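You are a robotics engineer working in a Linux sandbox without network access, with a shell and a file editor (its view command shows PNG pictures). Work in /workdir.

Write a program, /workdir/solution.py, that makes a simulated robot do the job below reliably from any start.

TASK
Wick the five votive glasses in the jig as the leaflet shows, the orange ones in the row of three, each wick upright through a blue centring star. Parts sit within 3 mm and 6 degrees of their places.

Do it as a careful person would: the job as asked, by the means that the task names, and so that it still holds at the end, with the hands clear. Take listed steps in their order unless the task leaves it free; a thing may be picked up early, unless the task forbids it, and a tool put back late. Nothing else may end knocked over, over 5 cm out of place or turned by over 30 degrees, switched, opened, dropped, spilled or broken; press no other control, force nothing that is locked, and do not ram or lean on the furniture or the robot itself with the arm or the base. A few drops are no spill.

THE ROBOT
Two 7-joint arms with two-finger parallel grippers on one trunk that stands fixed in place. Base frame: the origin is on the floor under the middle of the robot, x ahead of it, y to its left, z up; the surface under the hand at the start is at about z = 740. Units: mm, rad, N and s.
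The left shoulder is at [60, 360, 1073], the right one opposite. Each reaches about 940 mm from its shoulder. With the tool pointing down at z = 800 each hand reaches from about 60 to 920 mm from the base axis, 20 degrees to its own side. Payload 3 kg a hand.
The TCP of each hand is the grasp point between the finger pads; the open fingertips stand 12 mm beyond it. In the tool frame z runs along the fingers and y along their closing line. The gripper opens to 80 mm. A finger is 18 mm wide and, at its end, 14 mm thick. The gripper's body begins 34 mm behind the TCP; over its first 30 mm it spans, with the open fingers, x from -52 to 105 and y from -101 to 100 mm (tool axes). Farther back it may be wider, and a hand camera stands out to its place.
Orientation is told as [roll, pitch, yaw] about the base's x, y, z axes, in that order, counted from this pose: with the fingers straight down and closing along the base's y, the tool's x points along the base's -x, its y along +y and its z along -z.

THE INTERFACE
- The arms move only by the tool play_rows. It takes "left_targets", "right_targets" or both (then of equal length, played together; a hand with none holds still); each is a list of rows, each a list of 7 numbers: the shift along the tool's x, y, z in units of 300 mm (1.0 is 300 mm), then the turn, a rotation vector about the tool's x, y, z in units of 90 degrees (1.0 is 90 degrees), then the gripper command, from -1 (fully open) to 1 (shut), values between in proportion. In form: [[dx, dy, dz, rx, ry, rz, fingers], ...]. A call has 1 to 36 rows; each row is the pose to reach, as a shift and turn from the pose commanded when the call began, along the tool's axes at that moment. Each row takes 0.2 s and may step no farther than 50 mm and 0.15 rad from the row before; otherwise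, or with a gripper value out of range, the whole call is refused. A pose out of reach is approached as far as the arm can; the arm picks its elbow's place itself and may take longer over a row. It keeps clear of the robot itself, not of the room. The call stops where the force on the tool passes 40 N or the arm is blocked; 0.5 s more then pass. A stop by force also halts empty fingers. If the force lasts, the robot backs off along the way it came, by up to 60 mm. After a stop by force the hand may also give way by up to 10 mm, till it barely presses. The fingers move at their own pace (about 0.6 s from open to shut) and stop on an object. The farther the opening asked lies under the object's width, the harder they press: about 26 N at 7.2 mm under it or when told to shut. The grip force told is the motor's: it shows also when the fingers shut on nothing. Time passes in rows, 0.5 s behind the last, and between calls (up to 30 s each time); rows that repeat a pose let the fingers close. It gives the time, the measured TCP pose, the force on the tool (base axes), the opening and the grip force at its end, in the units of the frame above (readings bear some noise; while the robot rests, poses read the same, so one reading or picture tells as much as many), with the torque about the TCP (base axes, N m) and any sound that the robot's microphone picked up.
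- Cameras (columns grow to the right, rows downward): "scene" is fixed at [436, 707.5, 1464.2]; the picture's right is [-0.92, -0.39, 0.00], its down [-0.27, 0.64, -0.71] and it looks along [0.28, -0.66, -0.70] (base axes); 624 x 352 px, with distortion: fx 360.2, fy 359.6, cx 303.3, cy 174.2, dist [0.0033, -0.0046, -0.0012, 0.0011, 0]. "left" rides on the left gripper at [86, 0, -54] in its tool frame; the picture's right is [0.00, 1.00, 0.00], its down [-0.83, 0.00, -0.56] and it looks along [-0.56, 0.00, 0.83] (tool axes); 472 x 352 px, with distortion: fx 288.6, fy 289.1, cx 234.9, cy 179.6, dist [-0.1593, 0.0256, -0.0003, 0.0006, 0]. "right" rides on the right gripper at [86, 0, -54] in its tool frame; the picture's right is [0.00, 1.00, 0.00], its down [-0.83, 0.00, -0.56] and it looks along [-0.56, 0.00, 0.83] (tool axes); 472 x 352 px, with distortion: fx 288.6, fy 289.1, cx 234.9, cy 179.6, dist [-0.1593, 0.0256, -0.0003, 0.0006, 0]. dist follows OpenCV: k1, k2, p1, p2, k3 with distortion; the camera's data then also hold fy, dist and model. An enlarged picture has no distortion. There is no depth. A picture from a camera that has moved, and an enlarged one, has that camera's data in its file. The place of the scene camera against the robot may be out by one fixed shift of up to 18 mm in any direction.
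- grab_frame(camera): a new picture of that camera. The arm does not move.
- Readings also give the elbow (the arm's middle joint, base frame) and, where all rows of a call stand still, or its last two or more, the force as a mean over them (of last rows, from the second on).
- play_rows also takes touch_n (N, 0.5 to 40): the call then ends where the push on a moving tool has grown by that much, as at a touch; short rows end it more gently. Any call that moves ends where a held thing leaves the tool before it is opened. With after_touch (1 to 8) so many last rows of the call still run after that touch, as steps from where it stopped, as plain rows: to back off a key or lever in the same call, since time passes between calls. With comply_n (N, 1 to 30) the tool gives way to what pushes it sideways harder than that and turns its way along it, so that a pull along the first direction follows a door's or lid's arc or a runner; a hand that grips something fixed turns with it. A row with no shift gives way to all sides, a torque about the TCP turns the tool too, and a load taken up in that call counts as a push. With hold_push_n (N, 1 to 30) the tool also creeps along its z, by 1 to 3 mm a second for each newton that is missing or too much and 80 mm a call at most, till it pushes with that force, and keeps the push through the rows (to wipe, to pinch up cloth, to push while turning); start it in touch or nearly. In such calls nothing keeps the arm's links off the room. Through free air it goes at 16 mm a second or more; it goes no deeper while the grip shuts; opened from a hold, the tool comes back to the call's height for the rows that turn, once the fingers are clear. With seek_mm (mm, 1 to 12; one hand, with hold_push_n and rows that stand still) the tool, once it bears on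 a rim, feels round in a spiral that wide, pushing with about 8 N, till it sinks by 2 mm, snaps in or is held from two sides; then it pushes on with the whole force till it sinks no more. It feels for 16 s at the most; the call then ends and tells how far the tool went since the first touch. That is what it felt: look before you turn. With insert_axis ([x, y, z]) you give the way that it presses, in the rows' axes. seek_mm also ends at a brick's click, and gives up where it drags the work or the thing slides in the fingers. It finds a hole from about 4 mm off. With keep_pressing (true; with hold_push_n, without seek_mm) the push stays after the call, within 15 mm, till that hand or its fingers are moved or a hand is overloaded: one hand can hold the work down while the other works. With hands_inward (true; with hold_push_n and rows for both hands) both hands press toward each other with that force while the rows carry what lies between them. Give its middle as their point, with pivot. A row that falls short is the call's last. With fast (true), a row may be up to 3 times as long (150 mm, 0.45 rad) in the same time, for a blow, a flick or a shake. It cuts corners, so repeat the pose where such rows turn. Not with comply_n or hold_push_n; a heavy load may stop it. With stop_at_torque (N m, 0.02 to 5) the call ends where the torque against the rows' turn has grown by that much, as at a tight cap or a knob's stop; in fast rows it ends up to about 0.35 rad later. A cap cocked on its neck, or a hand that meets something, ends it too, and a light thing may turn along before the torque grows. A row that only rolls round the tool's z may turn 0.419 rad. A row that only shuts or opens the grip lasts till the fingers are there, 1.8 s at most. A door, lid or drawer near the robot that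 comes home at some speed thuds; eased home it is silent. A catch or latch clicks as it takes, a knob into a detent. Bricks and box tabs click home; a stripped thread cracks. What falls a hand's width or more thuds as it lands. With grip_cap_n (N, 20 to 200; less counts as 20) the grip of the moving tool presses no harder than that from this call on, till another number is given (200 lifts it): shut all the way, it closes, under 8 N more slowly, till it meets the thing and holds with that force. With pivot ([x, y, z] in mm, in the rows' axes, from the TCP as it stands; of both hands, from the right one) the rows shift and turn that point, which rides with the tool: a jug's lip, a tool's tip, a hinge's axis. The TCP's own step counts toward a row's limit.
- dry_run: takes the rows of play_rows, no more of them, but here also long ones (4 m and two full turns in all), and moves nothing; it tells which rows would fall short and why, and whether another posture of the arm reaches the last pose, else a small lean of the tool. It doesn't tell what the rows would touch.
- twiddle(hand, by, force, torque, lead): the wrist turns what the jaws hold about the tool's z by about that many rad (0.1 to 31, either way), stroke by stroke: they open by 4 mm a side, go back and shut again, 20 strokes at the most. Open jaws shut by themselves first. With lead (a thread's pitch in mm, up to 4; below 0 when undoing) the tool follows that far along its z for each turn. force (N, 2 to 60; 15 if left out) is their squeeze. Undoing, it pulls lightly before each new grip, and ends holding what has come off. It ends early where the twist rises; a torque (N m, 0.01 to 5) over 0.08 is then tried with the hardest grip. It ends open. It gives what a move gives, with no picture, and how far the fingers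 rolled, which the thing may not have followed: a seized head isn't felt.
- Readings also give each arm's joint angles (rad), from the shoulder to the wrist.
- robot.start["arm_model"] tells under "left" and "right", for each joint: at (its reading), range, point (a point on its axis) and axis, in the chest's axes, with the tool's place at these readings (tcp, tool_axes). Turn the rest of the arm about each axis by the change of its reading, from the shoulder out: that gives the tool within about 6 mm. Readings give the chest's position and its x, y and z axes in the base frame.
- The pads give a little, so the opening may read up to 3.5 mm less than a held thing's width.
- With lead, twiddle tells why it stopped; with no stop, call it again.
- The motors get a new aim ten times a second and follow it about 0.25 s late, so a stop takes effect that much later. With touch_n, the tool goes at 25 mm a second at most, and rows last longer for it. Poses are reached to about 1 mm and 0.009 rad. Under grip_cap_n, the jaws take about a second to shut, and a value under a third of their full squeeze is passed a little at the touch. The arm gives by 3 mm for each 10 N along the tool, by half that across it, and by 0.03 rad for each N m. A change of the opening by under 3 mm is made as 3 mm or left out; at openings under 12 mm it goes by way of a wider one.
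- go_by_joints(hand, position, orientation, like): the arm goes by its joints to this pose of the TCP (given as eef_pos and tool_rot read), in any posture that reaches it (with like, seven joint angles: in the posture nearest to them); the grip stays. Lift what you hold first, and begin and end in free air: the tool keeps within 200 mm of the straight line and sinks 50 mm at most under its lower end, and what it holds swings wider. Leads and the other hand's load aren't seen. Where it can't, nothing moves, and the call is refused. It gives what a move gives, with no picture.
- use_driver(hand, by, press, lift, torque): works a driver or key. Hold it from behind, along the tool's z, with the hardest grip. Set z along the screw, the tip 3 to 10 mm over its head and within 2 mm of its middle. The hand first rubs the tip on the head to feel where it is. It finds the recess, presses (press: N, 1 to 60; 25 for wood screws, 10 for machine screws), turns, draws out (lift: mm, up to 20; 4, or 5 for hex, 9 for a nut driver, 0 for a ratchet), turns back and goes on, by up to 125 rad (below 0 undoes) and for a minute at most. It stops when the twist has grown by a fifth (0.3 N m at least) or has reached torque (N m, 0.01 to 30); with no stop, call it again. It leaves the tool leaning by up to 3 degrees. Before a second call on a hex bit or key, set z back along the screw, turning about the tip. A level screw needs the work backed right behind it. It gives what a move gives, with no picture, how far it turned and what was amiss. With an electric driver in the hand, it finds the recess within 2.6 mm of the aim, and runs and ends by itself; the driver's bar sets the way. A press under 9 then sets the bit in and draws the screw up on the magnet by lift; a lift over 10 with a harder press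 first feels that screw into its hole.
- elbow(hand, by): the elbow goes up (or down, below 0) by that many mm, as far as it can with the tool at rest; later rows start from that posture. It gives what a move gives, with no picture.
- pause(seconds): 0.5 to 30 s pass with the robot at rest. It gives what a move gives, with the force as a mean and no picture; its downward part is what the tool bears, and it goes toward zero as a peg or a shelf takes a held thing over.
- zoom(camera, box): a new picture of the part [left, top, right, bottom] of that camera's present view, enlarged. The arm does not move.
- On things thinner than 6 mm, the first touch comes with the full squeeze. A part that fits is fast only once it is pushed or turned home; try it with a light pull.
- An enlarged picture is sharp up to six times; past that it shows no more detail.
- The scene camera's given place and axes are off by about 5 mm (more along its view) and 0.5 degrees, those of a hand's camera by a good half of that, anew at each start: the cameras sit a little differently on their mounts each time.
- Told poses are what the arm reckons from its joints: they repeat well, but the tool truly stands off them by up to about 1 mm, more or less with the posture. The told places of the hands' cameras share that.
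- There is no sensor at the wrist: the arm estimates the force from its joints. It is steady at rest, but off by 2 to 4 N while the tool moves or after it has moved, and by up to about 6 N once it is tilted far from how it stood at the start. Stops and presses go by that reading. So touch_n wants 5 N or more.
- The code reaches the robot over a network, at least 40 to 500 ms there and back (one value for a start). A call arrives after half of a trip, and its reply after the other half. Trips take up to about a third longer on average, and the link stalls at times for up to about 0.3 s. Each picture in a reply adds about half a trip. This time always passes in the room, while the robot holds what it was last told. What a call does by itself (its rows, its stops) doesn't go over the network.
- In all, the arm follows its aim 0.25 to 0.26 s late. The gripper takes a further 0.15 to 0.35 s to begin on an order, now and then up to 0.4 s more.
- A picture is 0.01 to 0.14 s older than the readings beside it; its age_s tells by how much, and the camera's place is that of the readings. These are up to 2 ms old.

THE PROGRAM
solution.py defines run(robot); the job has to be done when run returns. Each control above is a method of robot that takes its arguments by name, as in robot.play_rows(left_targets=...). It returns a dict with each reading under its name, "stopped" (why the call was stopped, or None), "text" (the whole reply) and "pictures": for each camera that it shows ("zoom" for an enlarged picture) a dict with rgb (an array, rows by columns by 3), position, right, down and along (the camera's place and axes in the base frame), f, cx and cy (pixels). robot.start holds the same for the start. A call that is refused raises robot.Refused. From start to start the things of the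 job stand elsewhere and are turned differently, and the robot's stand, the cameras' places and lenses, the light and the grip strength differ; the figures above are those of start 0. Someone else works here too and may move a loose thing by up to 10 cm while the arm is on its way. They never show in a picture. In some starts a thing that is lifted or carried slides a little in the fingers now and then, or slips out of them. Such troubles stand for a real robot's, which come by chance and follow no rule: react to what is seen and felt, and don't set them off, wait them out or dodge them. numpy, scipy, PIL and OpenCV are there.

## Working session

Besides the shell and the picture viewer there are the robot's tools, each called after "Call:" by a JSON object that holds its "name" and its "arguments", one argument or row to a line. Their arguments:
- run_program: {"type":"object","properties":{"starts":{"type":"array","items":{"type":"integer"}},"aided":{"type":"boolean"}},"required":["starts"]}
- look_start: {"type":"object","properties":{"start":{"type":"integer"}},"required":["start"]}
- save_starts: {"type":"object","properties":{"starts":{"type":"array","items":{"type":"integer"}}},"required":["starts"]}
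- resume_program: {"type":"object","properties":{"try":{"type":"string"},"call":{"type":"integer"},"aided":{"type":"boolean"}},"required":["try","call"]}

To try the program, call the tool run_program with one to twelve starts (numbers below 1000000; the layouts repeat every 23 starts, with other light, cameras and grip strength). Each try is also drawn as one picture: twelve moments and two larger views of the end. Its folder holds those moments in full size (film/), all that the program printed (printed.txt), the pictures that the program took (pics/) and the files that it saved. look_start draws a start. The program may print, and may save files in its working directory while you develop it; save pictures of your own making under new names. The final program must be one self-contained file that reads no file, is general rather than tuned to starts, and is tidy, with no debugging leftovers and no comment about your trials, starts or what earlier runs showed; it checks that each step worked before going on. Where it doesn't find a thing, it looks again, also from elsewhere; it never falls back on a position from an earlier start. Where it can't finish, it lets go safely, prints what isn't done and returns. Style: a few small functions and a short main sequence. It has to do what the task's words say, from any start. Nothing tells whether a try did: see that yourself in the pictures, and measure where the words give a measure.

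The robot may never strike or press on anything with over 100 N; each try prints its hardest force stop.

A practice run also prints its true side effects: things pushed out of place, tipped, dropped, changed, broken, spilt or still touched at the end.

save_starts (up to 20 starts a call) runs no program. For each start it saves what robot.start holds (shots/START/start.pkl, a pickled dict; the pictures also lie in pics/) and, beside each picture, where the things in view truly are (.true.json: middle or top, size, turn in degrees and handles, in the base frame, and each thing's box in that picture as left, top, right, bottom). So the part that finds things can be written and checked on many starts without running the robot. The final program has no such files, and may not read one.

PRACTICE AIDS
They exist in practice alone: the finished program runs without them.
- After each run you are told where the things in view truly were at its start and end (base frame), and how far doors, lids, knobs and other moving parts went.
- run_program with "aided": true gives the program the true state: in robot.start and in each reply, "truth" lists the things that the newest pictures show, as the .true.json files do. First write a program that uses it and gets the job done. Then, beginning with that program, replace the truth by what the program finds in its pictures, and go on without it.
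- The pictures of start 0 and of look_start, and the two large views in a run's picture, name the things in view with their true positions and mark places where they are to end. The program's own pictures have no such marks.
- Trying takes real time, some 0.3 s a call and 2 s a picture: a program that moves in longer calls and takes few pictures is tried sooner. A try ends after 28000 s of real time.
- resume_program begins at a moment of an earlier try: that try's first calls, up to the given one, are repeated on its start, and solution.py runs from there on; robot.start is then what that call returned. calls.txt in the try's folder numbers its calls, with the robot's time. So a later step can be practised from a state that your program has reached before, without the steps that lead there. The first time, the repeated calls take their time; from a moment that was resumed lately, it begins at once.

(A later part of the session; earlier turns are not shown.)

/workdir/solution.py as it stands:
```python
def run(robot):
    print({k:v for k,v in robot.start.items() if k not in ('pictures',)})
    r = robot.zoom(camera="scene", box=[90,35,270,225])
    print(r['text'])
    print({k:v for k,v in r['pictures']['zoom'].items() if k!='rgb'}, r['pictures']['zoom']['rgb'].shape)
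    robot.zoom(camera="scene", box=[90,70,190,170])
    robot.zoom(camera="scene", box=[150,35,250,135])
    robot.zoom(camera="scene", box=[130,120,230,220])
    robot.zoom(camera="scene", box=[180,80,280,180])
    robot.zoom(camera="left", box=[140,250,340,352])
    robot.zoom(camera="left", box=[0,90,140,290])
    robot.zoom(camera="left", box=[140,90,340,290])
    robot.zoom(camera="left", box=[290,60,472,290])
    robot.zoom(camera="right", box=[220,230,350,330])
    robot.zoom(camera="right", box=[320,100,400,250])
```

View /workdir/pics/m1.png

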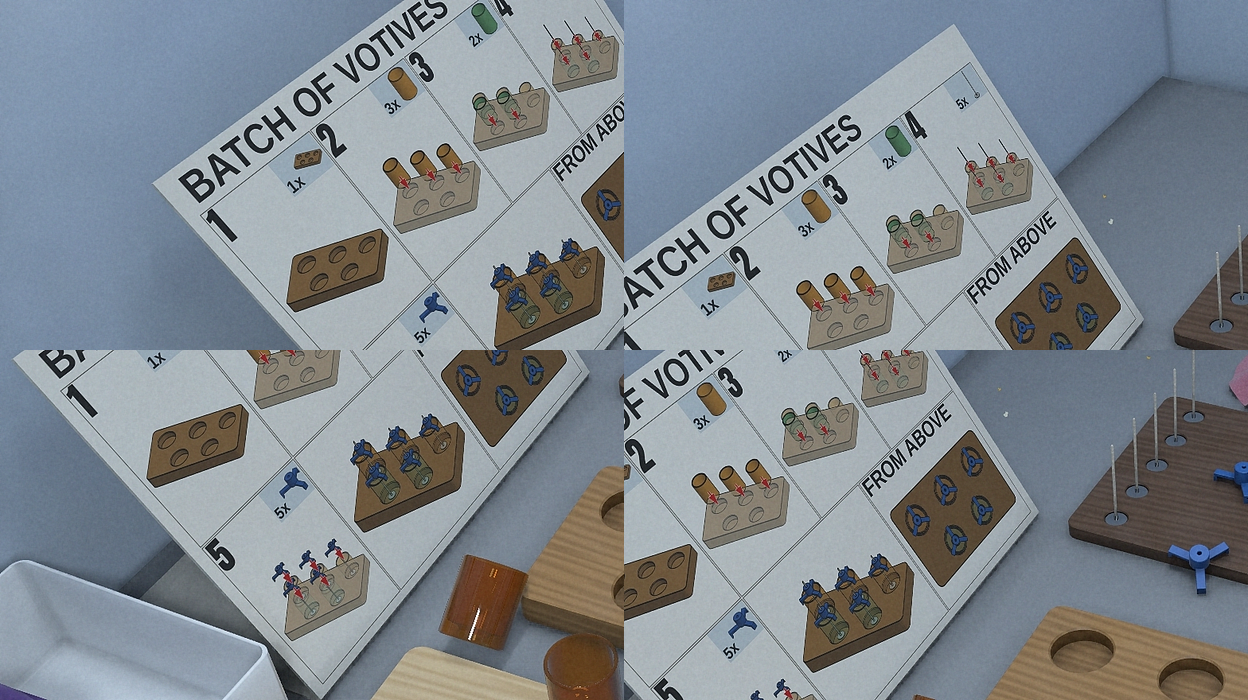

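View /workdir/pics/m2.png

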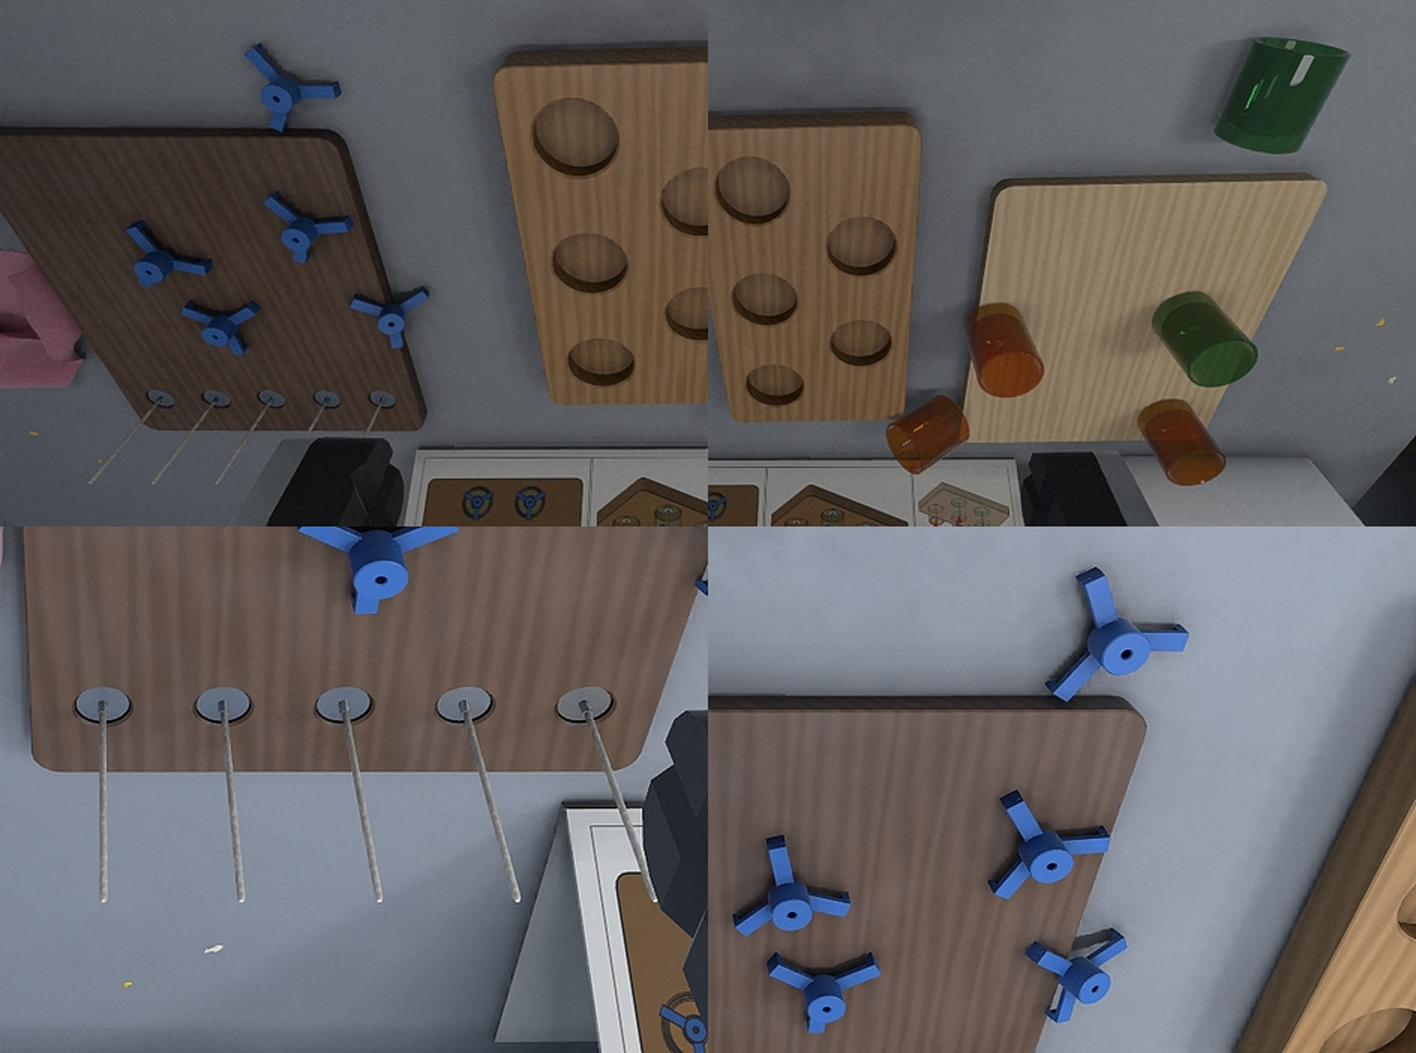

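View /workdir/pics/sc0.png

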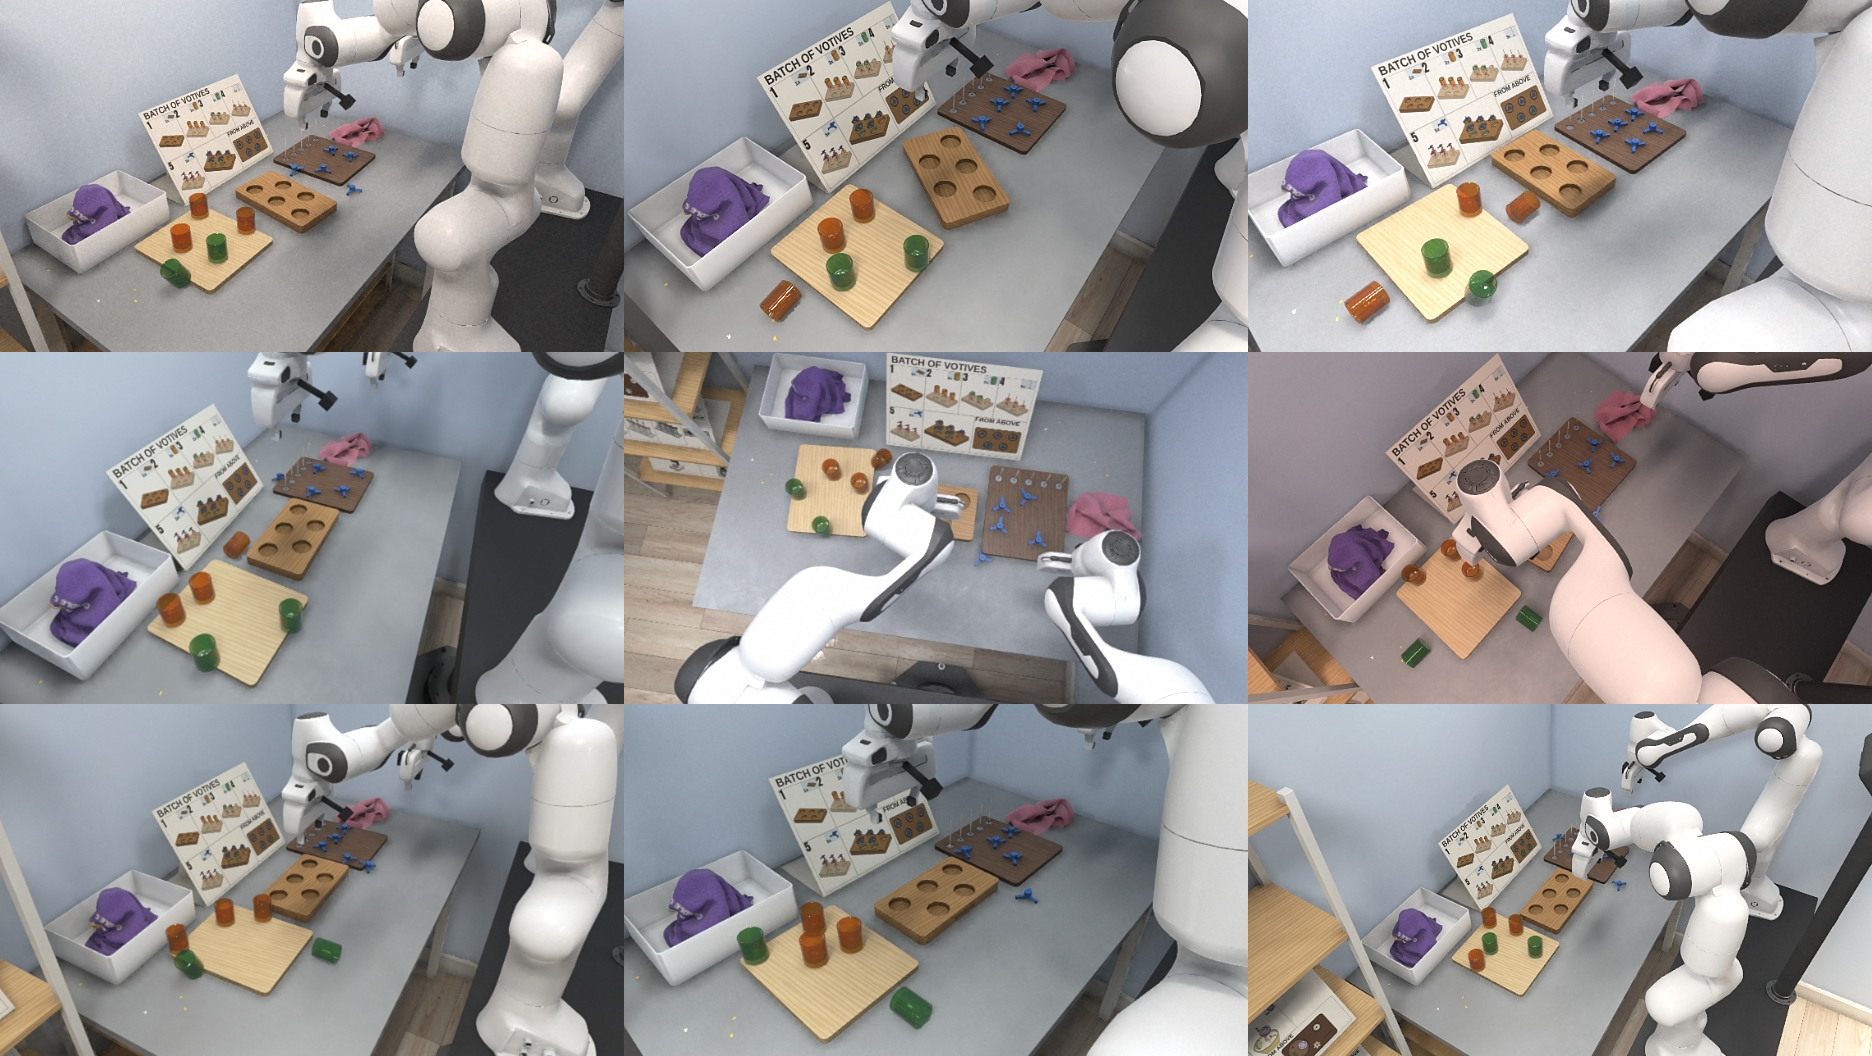

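View /workdir/pics/sc1.png

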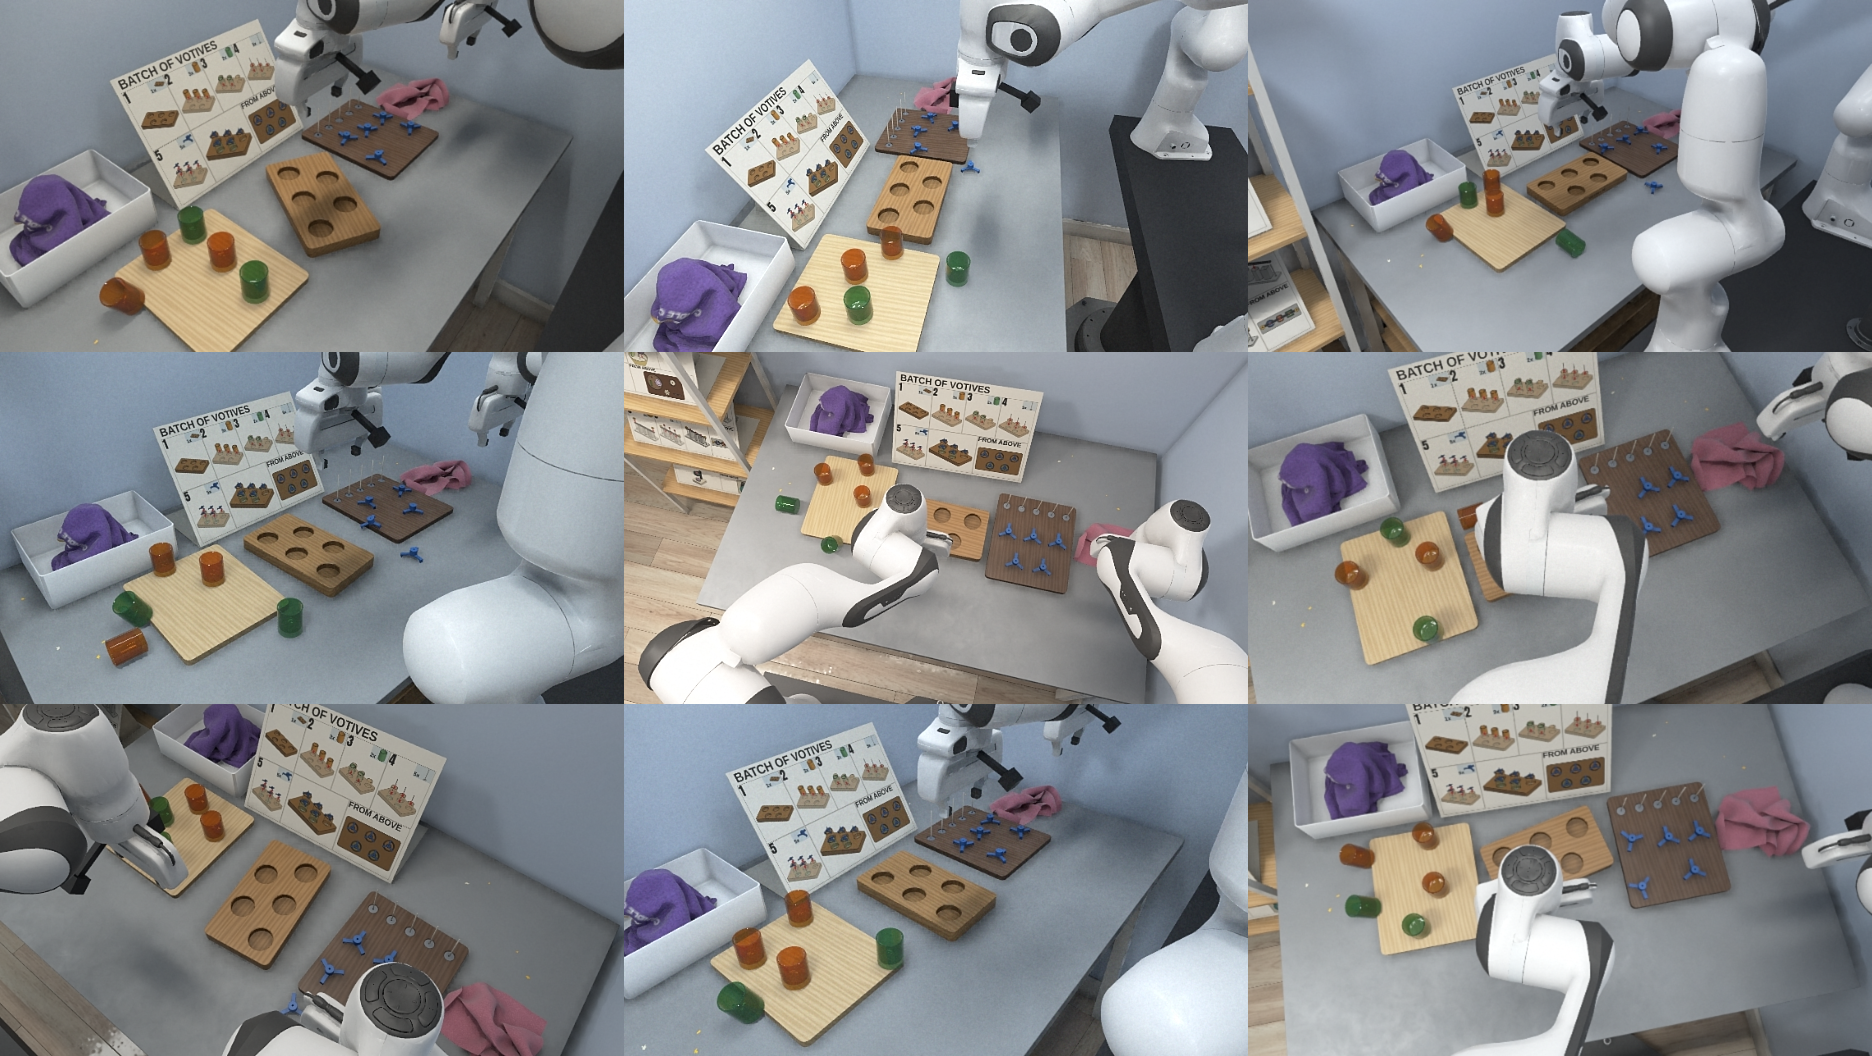

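```bash
mkdir -p /workdir/dev; cd /workdir; cat > dev/base0.py <<'EOF'
import time, pickle
import numpy as np, cv2
from scipy.spatial.transform import Rotation as Rot
DOWN = np.diag([-1.0, 1.0, -1.0])
def tool(yaw=0, pitch=0, roll=0):
    return Rot.from_euler('xyz', np.radians([roll, pitch, yaw])).as_matrix() @ DOWN
class Arm:
    def __init__(s, robot, side):
        s.robot, s.side, s.g = robot, side, -1.0
        s.read(robot.start); s.cp, s.cR = s.p.copy(), s.R.copy()
    def read(s, r):
        s.r = r
        s.p = np.array(r[s.side + '_eef_pos'], float)
        s.R = Rot.from_euler('xyz', r[s.side + '_tool_rot']).as_matrix() @ DOWN
        return r
    def rows(s, p, R, step=45, turn=0.14, hold=1):
        d = s.cR.T @ (np.array(p, float) - s.cp); w = Rot.from_matrix(s.cR.T @ R).as_rotvec()
        n = int(max(1, np.ceil(np.linalg.norm(d) / step), np.ceil(np.linalg.norm(w) / turn)))
        return [[*(d * k / 300), *(w * k / (np.pi / 2)), s.g] for k in list(np.arange(1, n + 1) / n) + [1] * hold]
    def go(s, p, R=None, step=45, hold=1, **kw):
        R = s.cR if R is None else R
        rows = s.rows(p, R, step, hold=hold)
        t = time.time()
        r = s.read(s.robot.play_rows(**{s.side + '_targets': [[float(v) for v in x] for x in rows]}, **kw))
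        print(s.side, 'go', np.round(p, 1), 'err', np.round(s.p - p, 2), np.round(Rot.from_matrix(s.R @ R.T).as_rotvec(), 4), 'F', r[s.side + '_ft_force'], 'w', r[s.side + '_width'], r[s.side + '_gripper_force'], r['stopped'], list(r['pictures']), 't', r['t'], 'q', r[s.side + '_joint angles'])
        s.cp, s.cR = np.array(p, float), R
        if r['stopped']: s.cp, s.cR = s.p.copy(), s.R.copy()
        return r
    def grip(s, w, **kw):
        s.g = float(np.clip(1 - w / 40, -1, 1))
        return s.go(s.cp, hold=0, **kw)
def cam_zoom(arm, point, radius):
    c = arm.p + arm.R @ [86, 0, -54]
    v = arm.R.T @ (np.array(point) - c)
    x, y, z = v @ [0, 1, 0], v @ [-.827, 0, -.562], v @ [-.562, 0, .827]
    r2 = (x * x + y * y) / z / z; k = 1 - .159 * r2 + .0256 * r2 * r2
    u, v = 235 + 288.6 * x / z * k, 179.6 + 289 * y / z * k
    h = 289 * radius / z
    return arm.robot.zoom(camera=arm.side, box=[int(max(0, u - h * 1.34)), int(max(0, v - h)), int(min(472, u + h * 1.34)), int(min(352, v + h))])
EOF
cat dev/base0.py > solution.py; cat >> solution.py <<'EOF'
def run(robot):
    L, R = Arm(robot, 'left'), Arm(robot, 'right')
    print([m for m in dir(robot) if not m.startswith('_')])
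    r = robot.dry_run(left_targets=[[-0.5,0,0.8,0,0,0,-1],[-1.2,0,0.8,0,0,0,-1],[-1.4,0,0.8,0,0,0,-1]])
    print({k: v for k, v in r.items() if k != 'truth'})
    r = L.go([600, 100, 950]); print(r['text'])
    L.go([601, 100, 950]); L.go([601.5, 100, 950]); L.go([601.5, 100.5, 950]);L.go([601.5, 100.5, 950], hold=5)
    L.go([680, 100, 900], tool(0, 0))
    L.go([720, 100, 1000], tool(0, 20))
    L.go([700, 130, 1000], tool(0, -30))
    cam_zoom(L, [960, 60, 850], 100)
    L.go([600, 350, 950], tool(0,0))
    R.go([600, -122, 850])
    R.go([590, -122, 790])
    cam_zoom(R, [590,-122,750], 35)
    R.go([570, -122, 790], tool(0,-20))
    cam_zoom(R, [590,-122,750], 35)
    R.go([500, -122, 830], tool(0,-20))
    R.go([500, -122, 815], tool(0,-45))
    cam_zoom(R, [590,-122,750], 30)
    R.go([500, -122, 900], tool(0,-20))
    R.go([800, -225, 880], tool(0,-25))
    cam_zoom(R, [858,-225,792], 50)
    cam_zoom(R, [858,-225,755], 15)
    cam_zoom(R, [858,-225,830], 15)
    R.go([600, -225, 950], tool(0,0))
    R.go([550, -100, 1000], tool(0,0))
    L.go([550, 300, 1000], tool(-90,-30))
    robot.grab_frame(camera='left')
EOF
```

```text
(no output)
```

Call:
{"name": "run_program", "arguments": {
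  "starts": [0],
  "aided": true
}}

```text
start 0: the program ran to its end; ended at 33 s after 28 calls; force stops 0; side effects: none; picture: runs/003_start0/film.png
truly, at the start (base frame, mm): wicking jig middle [704.0, 87.0, 755.0], turned -178.0 degrees; votive glass middle [852.0, 193.0, 777.0], turned 133.0 degrees; votive wick middle [858.0, -133.0, 792.0], turned 90.0 degrees; wick centring star middle [759.0, -95.0, 758.0], turned 26.0 degrees; votive glass middle [852.0, 423.0, 784.0], turned -162.0 degrees; votive wick middle [858.0, -179.0, 792.0], turned 90.0 degrees; wick centring star middle [773.0, -225.0, 765.0], turned -90.0 degrees; votive glass middle [741.0, 241.0, 784.0], turned 93.0 degrees; votive wick middle [858.0, -225.0, 792.0], turned 90.0 degrees; wick centring star middle [704.0, -248.0, 764.0], turned 105.0 degrees; votive glass middle [729.0, 397.0, 784.0], turned 180.0 degrees; votive wick middle [858.0, -271.0, 792.0], turned 90.0 degrees; wick centring star middle [678.0, -142.0, 764.0], turned 126.0 degrees; votive glass middle [543.0, 387.0, 765.0], turned 87.0 degrees; votive wick middle [858.0, -317.0, 792.0], turned 90.0 degrees; wick centring star middle [590.0, -122.0, 750.0], turned -1.0 degrees
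truly, at the end (base frame, mm): wicking jig middle [704.0, 87.0, 755.0], turned -178.0 degrees; votive glass middle [852.0, 193.0, 777.0], turned 133.0 degrees; votive wick middle [858.0, -133.0, 792.0], turned 90.0 degrees; wick centring star middle [759.0, -95.0, 758.0], turned 26.0 degrees; votive glass middle [852.0, 423.0, 784.0], turned -162.0 degrees; votive wick middle [858.0, -179.0, 792.0], turned 90.0 degrees; wick centring star middle [773.0, -225.0, 765.0], turned -90.0 degrees; votive glass middle [741.0, 241.0, 784.0], turned 93.0 degrees; votive wick middle [858.0, -225.0, 792.0], turned 90.0 degrees; wick centring star middle [704.0, -248.0, 764.0], turned 105.0 degrees; votive glass middle [729.0, 397.0, 784.0], turned 180.0 degrees; votive wick middle [858.0, -271.0, 792.0], turned 90.0 degrees; wick centring star middle [678.0, -142.0, 764.0], turned 126.0 degrees; votive glass middle [543.0, 387.0, 765.0], turned 87.0 degrees; votive wick middle [858.0, -317.0, 792.0], turned 90.0 degrees; wick centring star middle [590.0, -122.0, 750.0], turned -1.0 degrees

left go [601.5 100.5 950. ] err [-0.6 -0.1 -0.1] [0. 0. 0.] F [-0.7, -0.4, 1.1] w 80.2 0.0 None [] t 6.4 q [0.358, 0.297, 0.094, 2.005, -0.037, 0.843, 0.473]
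left go [680 100 900] err [-0.4  0.2  0.3] [0.    0.002 0.   ] F [-0.5, -0.3, 0.9] w 80.2 0.0 None [] t 8.0 q [0.333, 0.569, 0.072, 1.714, -0.051, 0.862, 0.428]
left go [ 720  100 1000] err [-0.2  0.1  0.5] [-0.0038 -0.0001 -0.0016] F [-0.3, 0.2, 2.0] w 80.2 0.1 None [] t 9.6 q [0.288, 0.909, 0.106, 0.822, 0.042, 1.738, 0.365]
left go [ 700  130 1000] err [-0.4 -0.1  0.4] [-0.     -0.0014 -0.003 ] F [0.5, 0.4, -1.0] w 80.2 0.0 None [] t 11.8 q [0.438, 0.304, -0.101, 2.026, -0.428, 0.344, 0.714]
left go [600 350 950] err [-0.9  0.1  0. ] [ 0.    -0.002  0.004] F [0.2, -0.3, 0.5] w 80.2 0.1 None [] t 14.1 q [0.073, 0.136, -0.056, 2.236, 0.012, 0.77, 0.012]
right go [ 600 -122  850] err [-0.2  0.4 -0.2] [0. 0. 0.] F [-0.8, -0.1, -0.8] w 80.2 0.0 None [] t 16.3 q [0.234, 0.459, 0.182, 2.068, -0.138, 0.627, 0.51]
right go [ 590 -122  790] err [ 0.  -0.4  0.4] [0. 0. 0.] F [0.1, 0.2, -0.2] w 80.2 0.0 None [] t 17.5 q [0.26, 0.569, 0.152, 2.082, -0.171, 0.501, 0.539]
right go [ 570 -122  790] err [-0.2  0.5  0. ] [ 0.0047 -0.0019 -0.0033] F [-0.1, 1.0, 0.0] w 80.2 0.0 None [] t 19.0 q [0.712, 0.543, -0.311, 2.313, -0.468, -0.01, 0.942]
right go [ 500 -122  830] err [ 0.1  0.1 -0.2] [ 0.0038 -0.0019 -0.0036] F [0.3, 1.3, -0.7] w 80.2 0.0 None [] t 20.4 q [1.004, 0.347, -0.539, 2.541, -0.52, -0.012, 1.044]
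right go [ 500 -122  815] err [ 0.4  0.1 -0.1] [ 0.0035 -0.0006 -0.0035] F [-0.1, 2.2, 0.2] w 80.2 0.1 None [] t 22.0 q [1.714, 0.976, -1.059, 2.632, -0.222, -0.567, 1.333]
right go [ 500 -122  900] err [-0.2  0.2  0.2] [-0.0038 -0.0019  0.0026] F [1.0, -0.1, -0.6] w 80.2 0.0 None [] t 23.7 q [1.239, 0.127, -0.759, 2.573, -0.447, 0.185, 0.923]
right go [ 800 -225  880] err [ 0.  -0.7  0.6] [ 0.     -0.0017  0.002 ] F [-0.8, 1.9, -0.3] w 80.2 0.1 None [] t 26.3 q [0.368, 0.714, -0.199, 1.703, 0.093, 0.309, 0.162]
right go [ 600 -225  950] err [ 0.2  0.  -0.2] [ 0.002 -0.005  0.002] F [0.0, 0.5, -0.1] w 80.2 0.1 None [] t 28.5 q [0.44, 0.183, -0.197, 2.175, 0.051, 0.782, 0.208]
right go [ 550 -100 1000] err [-0.4  0.4  0. ] [ 0.    -0.005  0.   ] F [0.3, -0.1, -1.1] w 80.2 0.0 None [] t 30.1 q [0.576, 0.098, -0.087, 2.14, 0.009, 0.901, 0.482]
left go [ 550  300 1000] err [-0.1 -0.2  0. ] [ 0.0016  0.0035 -0.0002] F [0.8, -0.5, 1.6] w 80.2 0.1 None [] t 33.2 q [0.014, -0.042, -0.04, 2.34, 0.646, 0.97, -2.004]
```

```bash
cd /workdir; d=$(ls -d runs/* | tail -1); cat $d/printed.txt; cat $d/calls.txt | head -50; ls $d/pics | grep png | tr '\n' ' '
```

```text
['Refused', 'start']
{'stopped': None, 'text': 'left hand would fall short: row 2, 3 (row 2: the arm is stretched; short by 63.0 mm and 0.0 rad; no clear posture reaches the last pose from here)', 'left hand would fall short': 'row 2, 3 (row 2: the arm is stretched; short by 63.0 mm and 0.0 rad; no clear posture reaches the last pose from here)', 'pictures': {}}
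left go [600 100 950] err [ 0.2  0.2 -0.2] [0.    0.002 0.   ] F [-0.4, -0.5, 1.1] w 80.2 0.0 None [] t 1.7 q [0.358, 0.295, 0.094, 2.007, -0.037, 0.843, 0.473]
t: 1.7
left_eef_pos: [600.2, 100.2, 949.8]
left_tool_rot: [0.0, 0.002, 0.0]
left_ft_force: [-0.4, -0.5, 1.1]
left_torque: [0.11, -0.13, 0.08]
left_width: 80.2
left_gripper_force: 0.0
left_joint angles: [0.358, 0.295, 0.094, 2.007, -0.037, 0.843, 0.473]
left_elbow: [217.0, 293.2, 1351.0]
right_eef_pos: [520.6, -317.2, 1041.9]
right_tool_rot: [0.0, 0.0, -0.002]
right_ft_force: [0.2, 0.2, -0.5]
right_torque: [0.05, 0.14, -0.12]
right_width: 80.2
right_gripper_force: 0.1
right_joint angles: [0.019, -0.22, 0.072, 2.395, 0.019, 0.965, 0.079]
right_elbow: [71.1, -353.9, 1399.0]
left joints allow a turn about the tool's z of: [4.712, -1.745]
chest position: [0.0, -0.0, 1073.1]
chest axes: [[1.0, -0.0001, -0.0001], [0.0001, 1.0, 0.0], [0.0001, 0.0, 1.0]]
left go [601 100 950] err [-0.1  0.4 -0.1] [0.    0.002 0.   ] F [-0.7, -0.3, 1.1] w 80.2 0.0 None [] t 2.6 q [0.358, 0.297, 0.094, 2.005, -0.037, 0.843, 0.473]
left go [601.5 100.  950. ] err [-0.6  0.4 -0.1] [0. 0. 0.] F [-0.7, -0.4, 1.1] w 80.2 0.1 None [] t 3.6 q [0.358, 0.297, 0.094, 2.005, -0.037, 0.843, 0.473]
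left go [601.5 100.5 950. ] err [-0.6 -0.1 -0.1] [0. 0. 0.] F [-0.7, -0.4, 1.1] w 80.2 0.2 None [] t 4.6 q [0.358, 0.297, 0.094, 2.005, -0.037, 0.843, 0.473]
left go [601.5 100.5 950. ] err [-0.6 -0.1 -0.1] [0. 0. 0.] F [-0.7, -0.4, 1.1] w 80.2 0.0 None [] t 6.4 q [0.358, 0.297, 0.094, 2.005, -0.037, 0.843, 0.473]
left go [680 100 900] err [-0.4  0.2  0.3] [0.    0.002 0.   ] F [-0.5, -0.3, 0.9] w 80.2 0.0 None [] t 8.0 q [0.333, 0.569, 0.072, 1.714, -0.051, 0.862, 0.428]
left go [ 720  100 1000] err [-0.2  0.1  0.5] [-0.0038 -0.0001 -0.0016] F [-0.3, 0.2, 2.0] w 80.2 0.1 None [] t 9.6 q [0.288, 0.909, 0.106, 0.822, 0.042, 1.738, 0.365]
left go [ 700  130 1000] err [-0.4 -0.1  0.4] [-0.     -0.0014 -0.003 ] F [0.5, 0.4, -1.0] w 80.2 0.0 None [] t 11.8 q [0.438, 0.304, -0.101, 2.026, -0.428, 0.344, 0.714]
left go [600 350 950] err [-0.9  0.1  0. ] [ 0.    -0.002  0.004] F [0.2, -0.3, 0.5] w 80.2 0.1 None [] t 14.1 q [0.073, 0.136, -0.056, 2.236, 0.012, 0.77, 0.012]
right go [ 600 -122  850] err [-0.2  0.4 -0.2] [0. 0. 0.] F [-0.8, -0.1, -0.8] w 80.2 0.0 None [] t 16.3 q [0.234, 0.459, 0.182, 2.068, -0.138, 0.627, 0.51]
right go [ 590 -122  790] err [ 0.  -0.4  0.4] [0. 0. 0.] F [0.1, 0.2, -0.2] w 80.2 0.0 None [] t 17.5 q [0.26, 0.569, 0.152, 2.082, -0.171, 0.501, 0.539]
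right go [ 570 -122  790] err [-0.2  0.5  0. ] [ 0.0047 -0.0019 -0.0033] F [-0.1, 1.0, 0.0] w 80.2 0.0 None [] t 19.0 q [0.712, 0.543, -0.311, 2.313, -0.468, -0.01, 0.942]
right go [ 500 -122  830] err [ 0.1  0.1 -0.2] [ 0.0038 -0.0019 -0.0036] F [0.3, 1.3, -0.7] w 80.2 0.0 None [] t 20.4 q [1.004, 0.347, -0.539, 2.541, -0.52, -0.012, 1.044]
right go [ 500 -122  815] err [ 0.4  0.1 -0.1] [ 0.0035 -0.0006 -0.0035] F [-0.1, 2.2, 0.2] w 80.2 0.1 None [] t 22.0 q [1.714, 0.976, -1.059, 2.632, -0.222, -0.567, 1.333]
right go [ 500 -122  900] err [-0.2  0.2  0.2] [-0.0038 -0.0019  0.0026] F [1.0, -0.1, -0.6] w 80.2 0.0 None [] t 23.7 q [1.239, 0.127, -0.759, 2.573, -0.447, 0.185, 0.923]
right go [ 800 -225  880] err [ 0.  -0.7  0.6] [ 0.     -0.0017  0.002 ] F [-0.8, 1.9, -0.3] w 80.2 0.1 None [] t 26.3 q [0.368, 0.714, -0.199, 1.703, 0.093, 0.309, 0.162]
right go [ 600 -225  950] err [ 0.2  0.  -0.2] [ 0.002 -0.005  0.002] F [0.0, 0.5, -0.1] w 80.2 0.1 None [] t 28.5 q [0.44, 0.183, -0.197, 2.175, 0.051, 0.782, 0.208]
right go [ 550 -100 1000] err [-0.4  0.4  0. ] [ 0.    -0.005  0.   ] F [0.3, -0.1, -1.1] w 80.2 0.0 None [] t 30.1 q [0.576, 0.098, -0.087, 2.14, 0.009, 0.901, 0.482]
left go [ 550  300 1000] err [-0.1 -0.2  0. ] [ 0.0016  0.0035 -0.0002] F [0.8, -0.5, 1.6] w 80.2 0.1 None [] t 33.2 q [0.014, -0.042, -0.04, 2.34, 0.646, 0.97, -2.004]
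1 0.1 s dry_run
2 1.7 s play_rows
3 2.6 s play_rows
4 3.6 s play_rows
5 4.6 s play_rows
6 6.4 s play_rows
7 8.0 s play_rows
8 9.6 s play_rows
9 11.8 s play_rows
10 11.9 s zoom
11 14.1 s play_rows
12 16.3 s play_rows
13 17.5 s play_rows
14 17.6 s zoom
15 19.0 s play_rows
16 19.1 s zoom
17 20.4 s play_rows
18 22.0 s play_rows
19 22.1 s zoom
20 23.7 s play_rows
21 26.3 s play_rows
22 26.4 s zoom
23 26.5 s zoom
24 26.6 s zoom
25 28.5 s play_rows
26 30.1 s play_rows
27 33.2 s play_rows
28 33.3 s grab_frame
000_left.png 000_right.png 000_scene.png 012_zoom.png 017_zoom.png 019_zoom.png 022_zoom.png 026_zoom.png 027_zoom.png 028_zoom.png 033_left.png 
```

```bash
cd /workdir; cat > dev/mont.py <<'EOF'
import sys, cv2, numpy as np
def mont(paths, out, cols=3, scale=1.0, label=True):
    ims=[]
    for p in paths:
        im=cv2.imread(p) if isinstance(p,str) else p
        if scale!=1: im=cv2.resize(im,None,fx=scale,fy=scale,interpolation=cv2.INTER_CUBIC if scale>1 else cv2.INTER_AREA)
        if label and isinstance(p,str): cv2.putText(im,p.split('/')[-1][:-4],(3,14),0,0.45,(0,255,255),1)
        ims.append(im)
    h=max(i.shape[0] for i in ims); w=max(i.shape[1] for i in ims)
    rows=(len(ims)+cols-1)//cols
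    M=np.zeros((rows*h,cols*w,3),np.uint8)
    for k,im in enumerate(ims):
        M[k//cols*h:k//cols*h+im.shape[0],k%cols*w:k%cols*w+im.shape[1]]=im
    cv2.imwrite(out,M)
if __name__=='__main__':
    mont(sys.argv[4:],sys.argv[1],int(sys.argv[2]),float(sys.argv[3]))
EOF
python3 dev/mont.py pics/m.png 3 1.2 runs/003_start0/pics/0{12,17,19,22,26,27,28}_zoom.png runs/003_start0/pics/033_left.png; cat runs/003_start0/pics/022_zoom.json
```

```text
{"position": [400.9, -121.6, 791.8], "right": [0.0047, 1.0, 0.0036], "down": [0.1857, -0.0043, 0.9826], "along": [0.9826, -0.0041, -0.1857], "f": 1111.5, "cx": 237.7, "cy": 212.8, "age_s": 0.116}
```

View /workdir/pics/m.png

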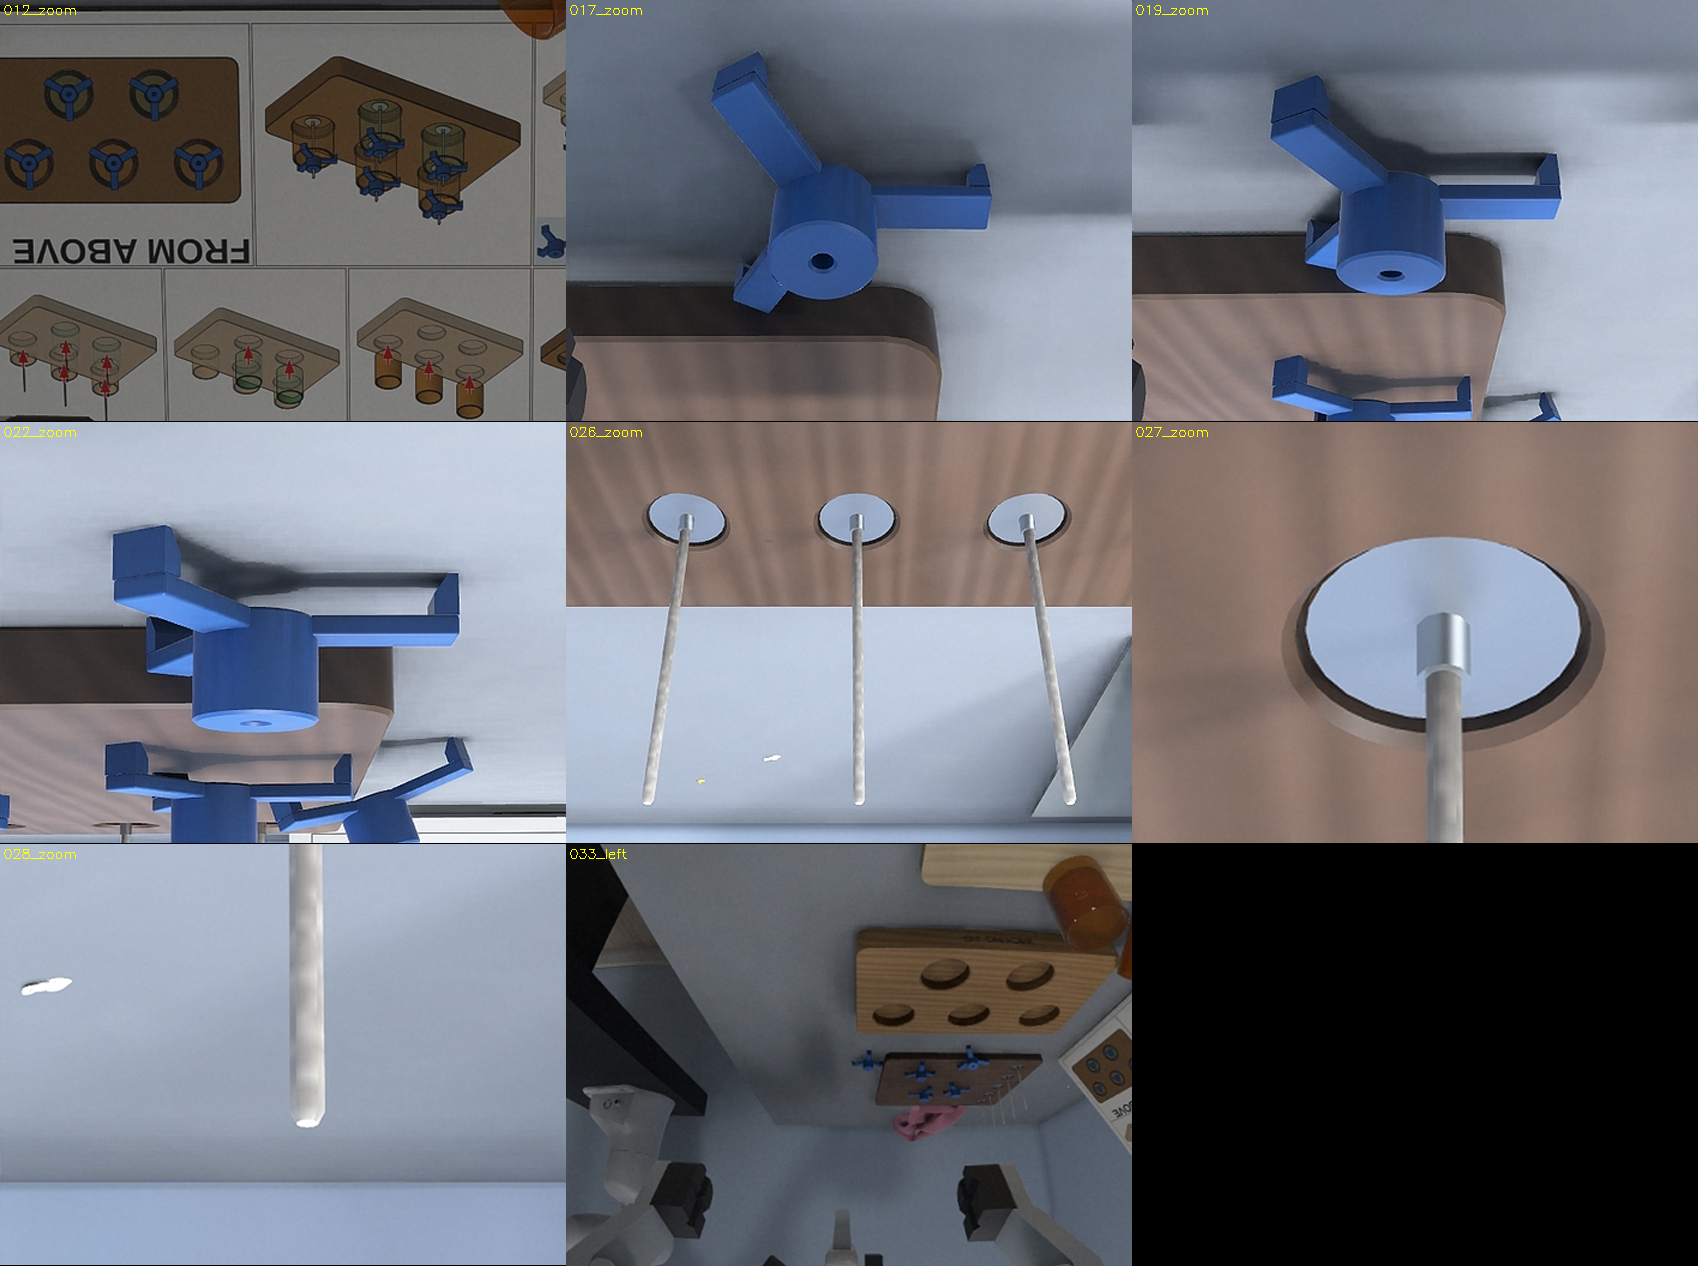

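```bash
cd /workdir; cat dev/base0.py > solution.py; cat >> solution.py <<'EOF'
def run(robot):
    L, R = Arm(robot, 'left'), Arm(robot, 'right')
    L.go([600, 350, 1000])
    L.go([520, 220, 1000], tool(-90, -50))
    R.go([520, -100, 1000])
    robot.grab_frame(camera='left')
    cam_zoom(L, [545, -100, 1060], 110)
    R.grip(0)
    cam_zoom(L, [520, -100, 1010], 35)
    robot.grab_frame(camera='right')
    cam_zoom(R, [520, -100, 1000], 25)
    R.go([520, -100, 1000], tool(-90))
    cam_zoom(L, [520, -100, 1060], 110)
    cam_zoom(L, [520, -100, 1010], 35)
    R.grip(30)
    cam_zoom(L, [520, -100, 1010], 35)
    R.grip(80)
    cam_zoom(L, [520, -100, 1010], 65)
    R.go([520, -100, 1000], tool(-45))
    cam_zoom(L, [520, -100, 1010], 55)
    R.grip(40)
    R.go([590, -122, 820], tool(0))
    R.go([590, -122, 765.5], tool(0), touch_n=8)
    robot.grab_frame(camera='right')
    R.grip(0)
    cam_zoom(R, [590, -122, 752], 36)
    R.go([590, -122, 900])
    cam_zoom(R, [590, -122, 887], 36)
    R.go([520, -50, 1100], tool(0))
    cam_zoom(L, [520, -50, 1087], 30)
    R.go([520, -50, 1100], tool(0, 0, 45))
    cam_zoom(L, R.p + R.R[:, 2] * 15, 30)
    R.go([520, -50, 1100], tool(0, 0, 65))
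    cam_zoom(L, R.p + R.R[:, 2] * 15, 22)
EOF
```

```text
(no output)
```

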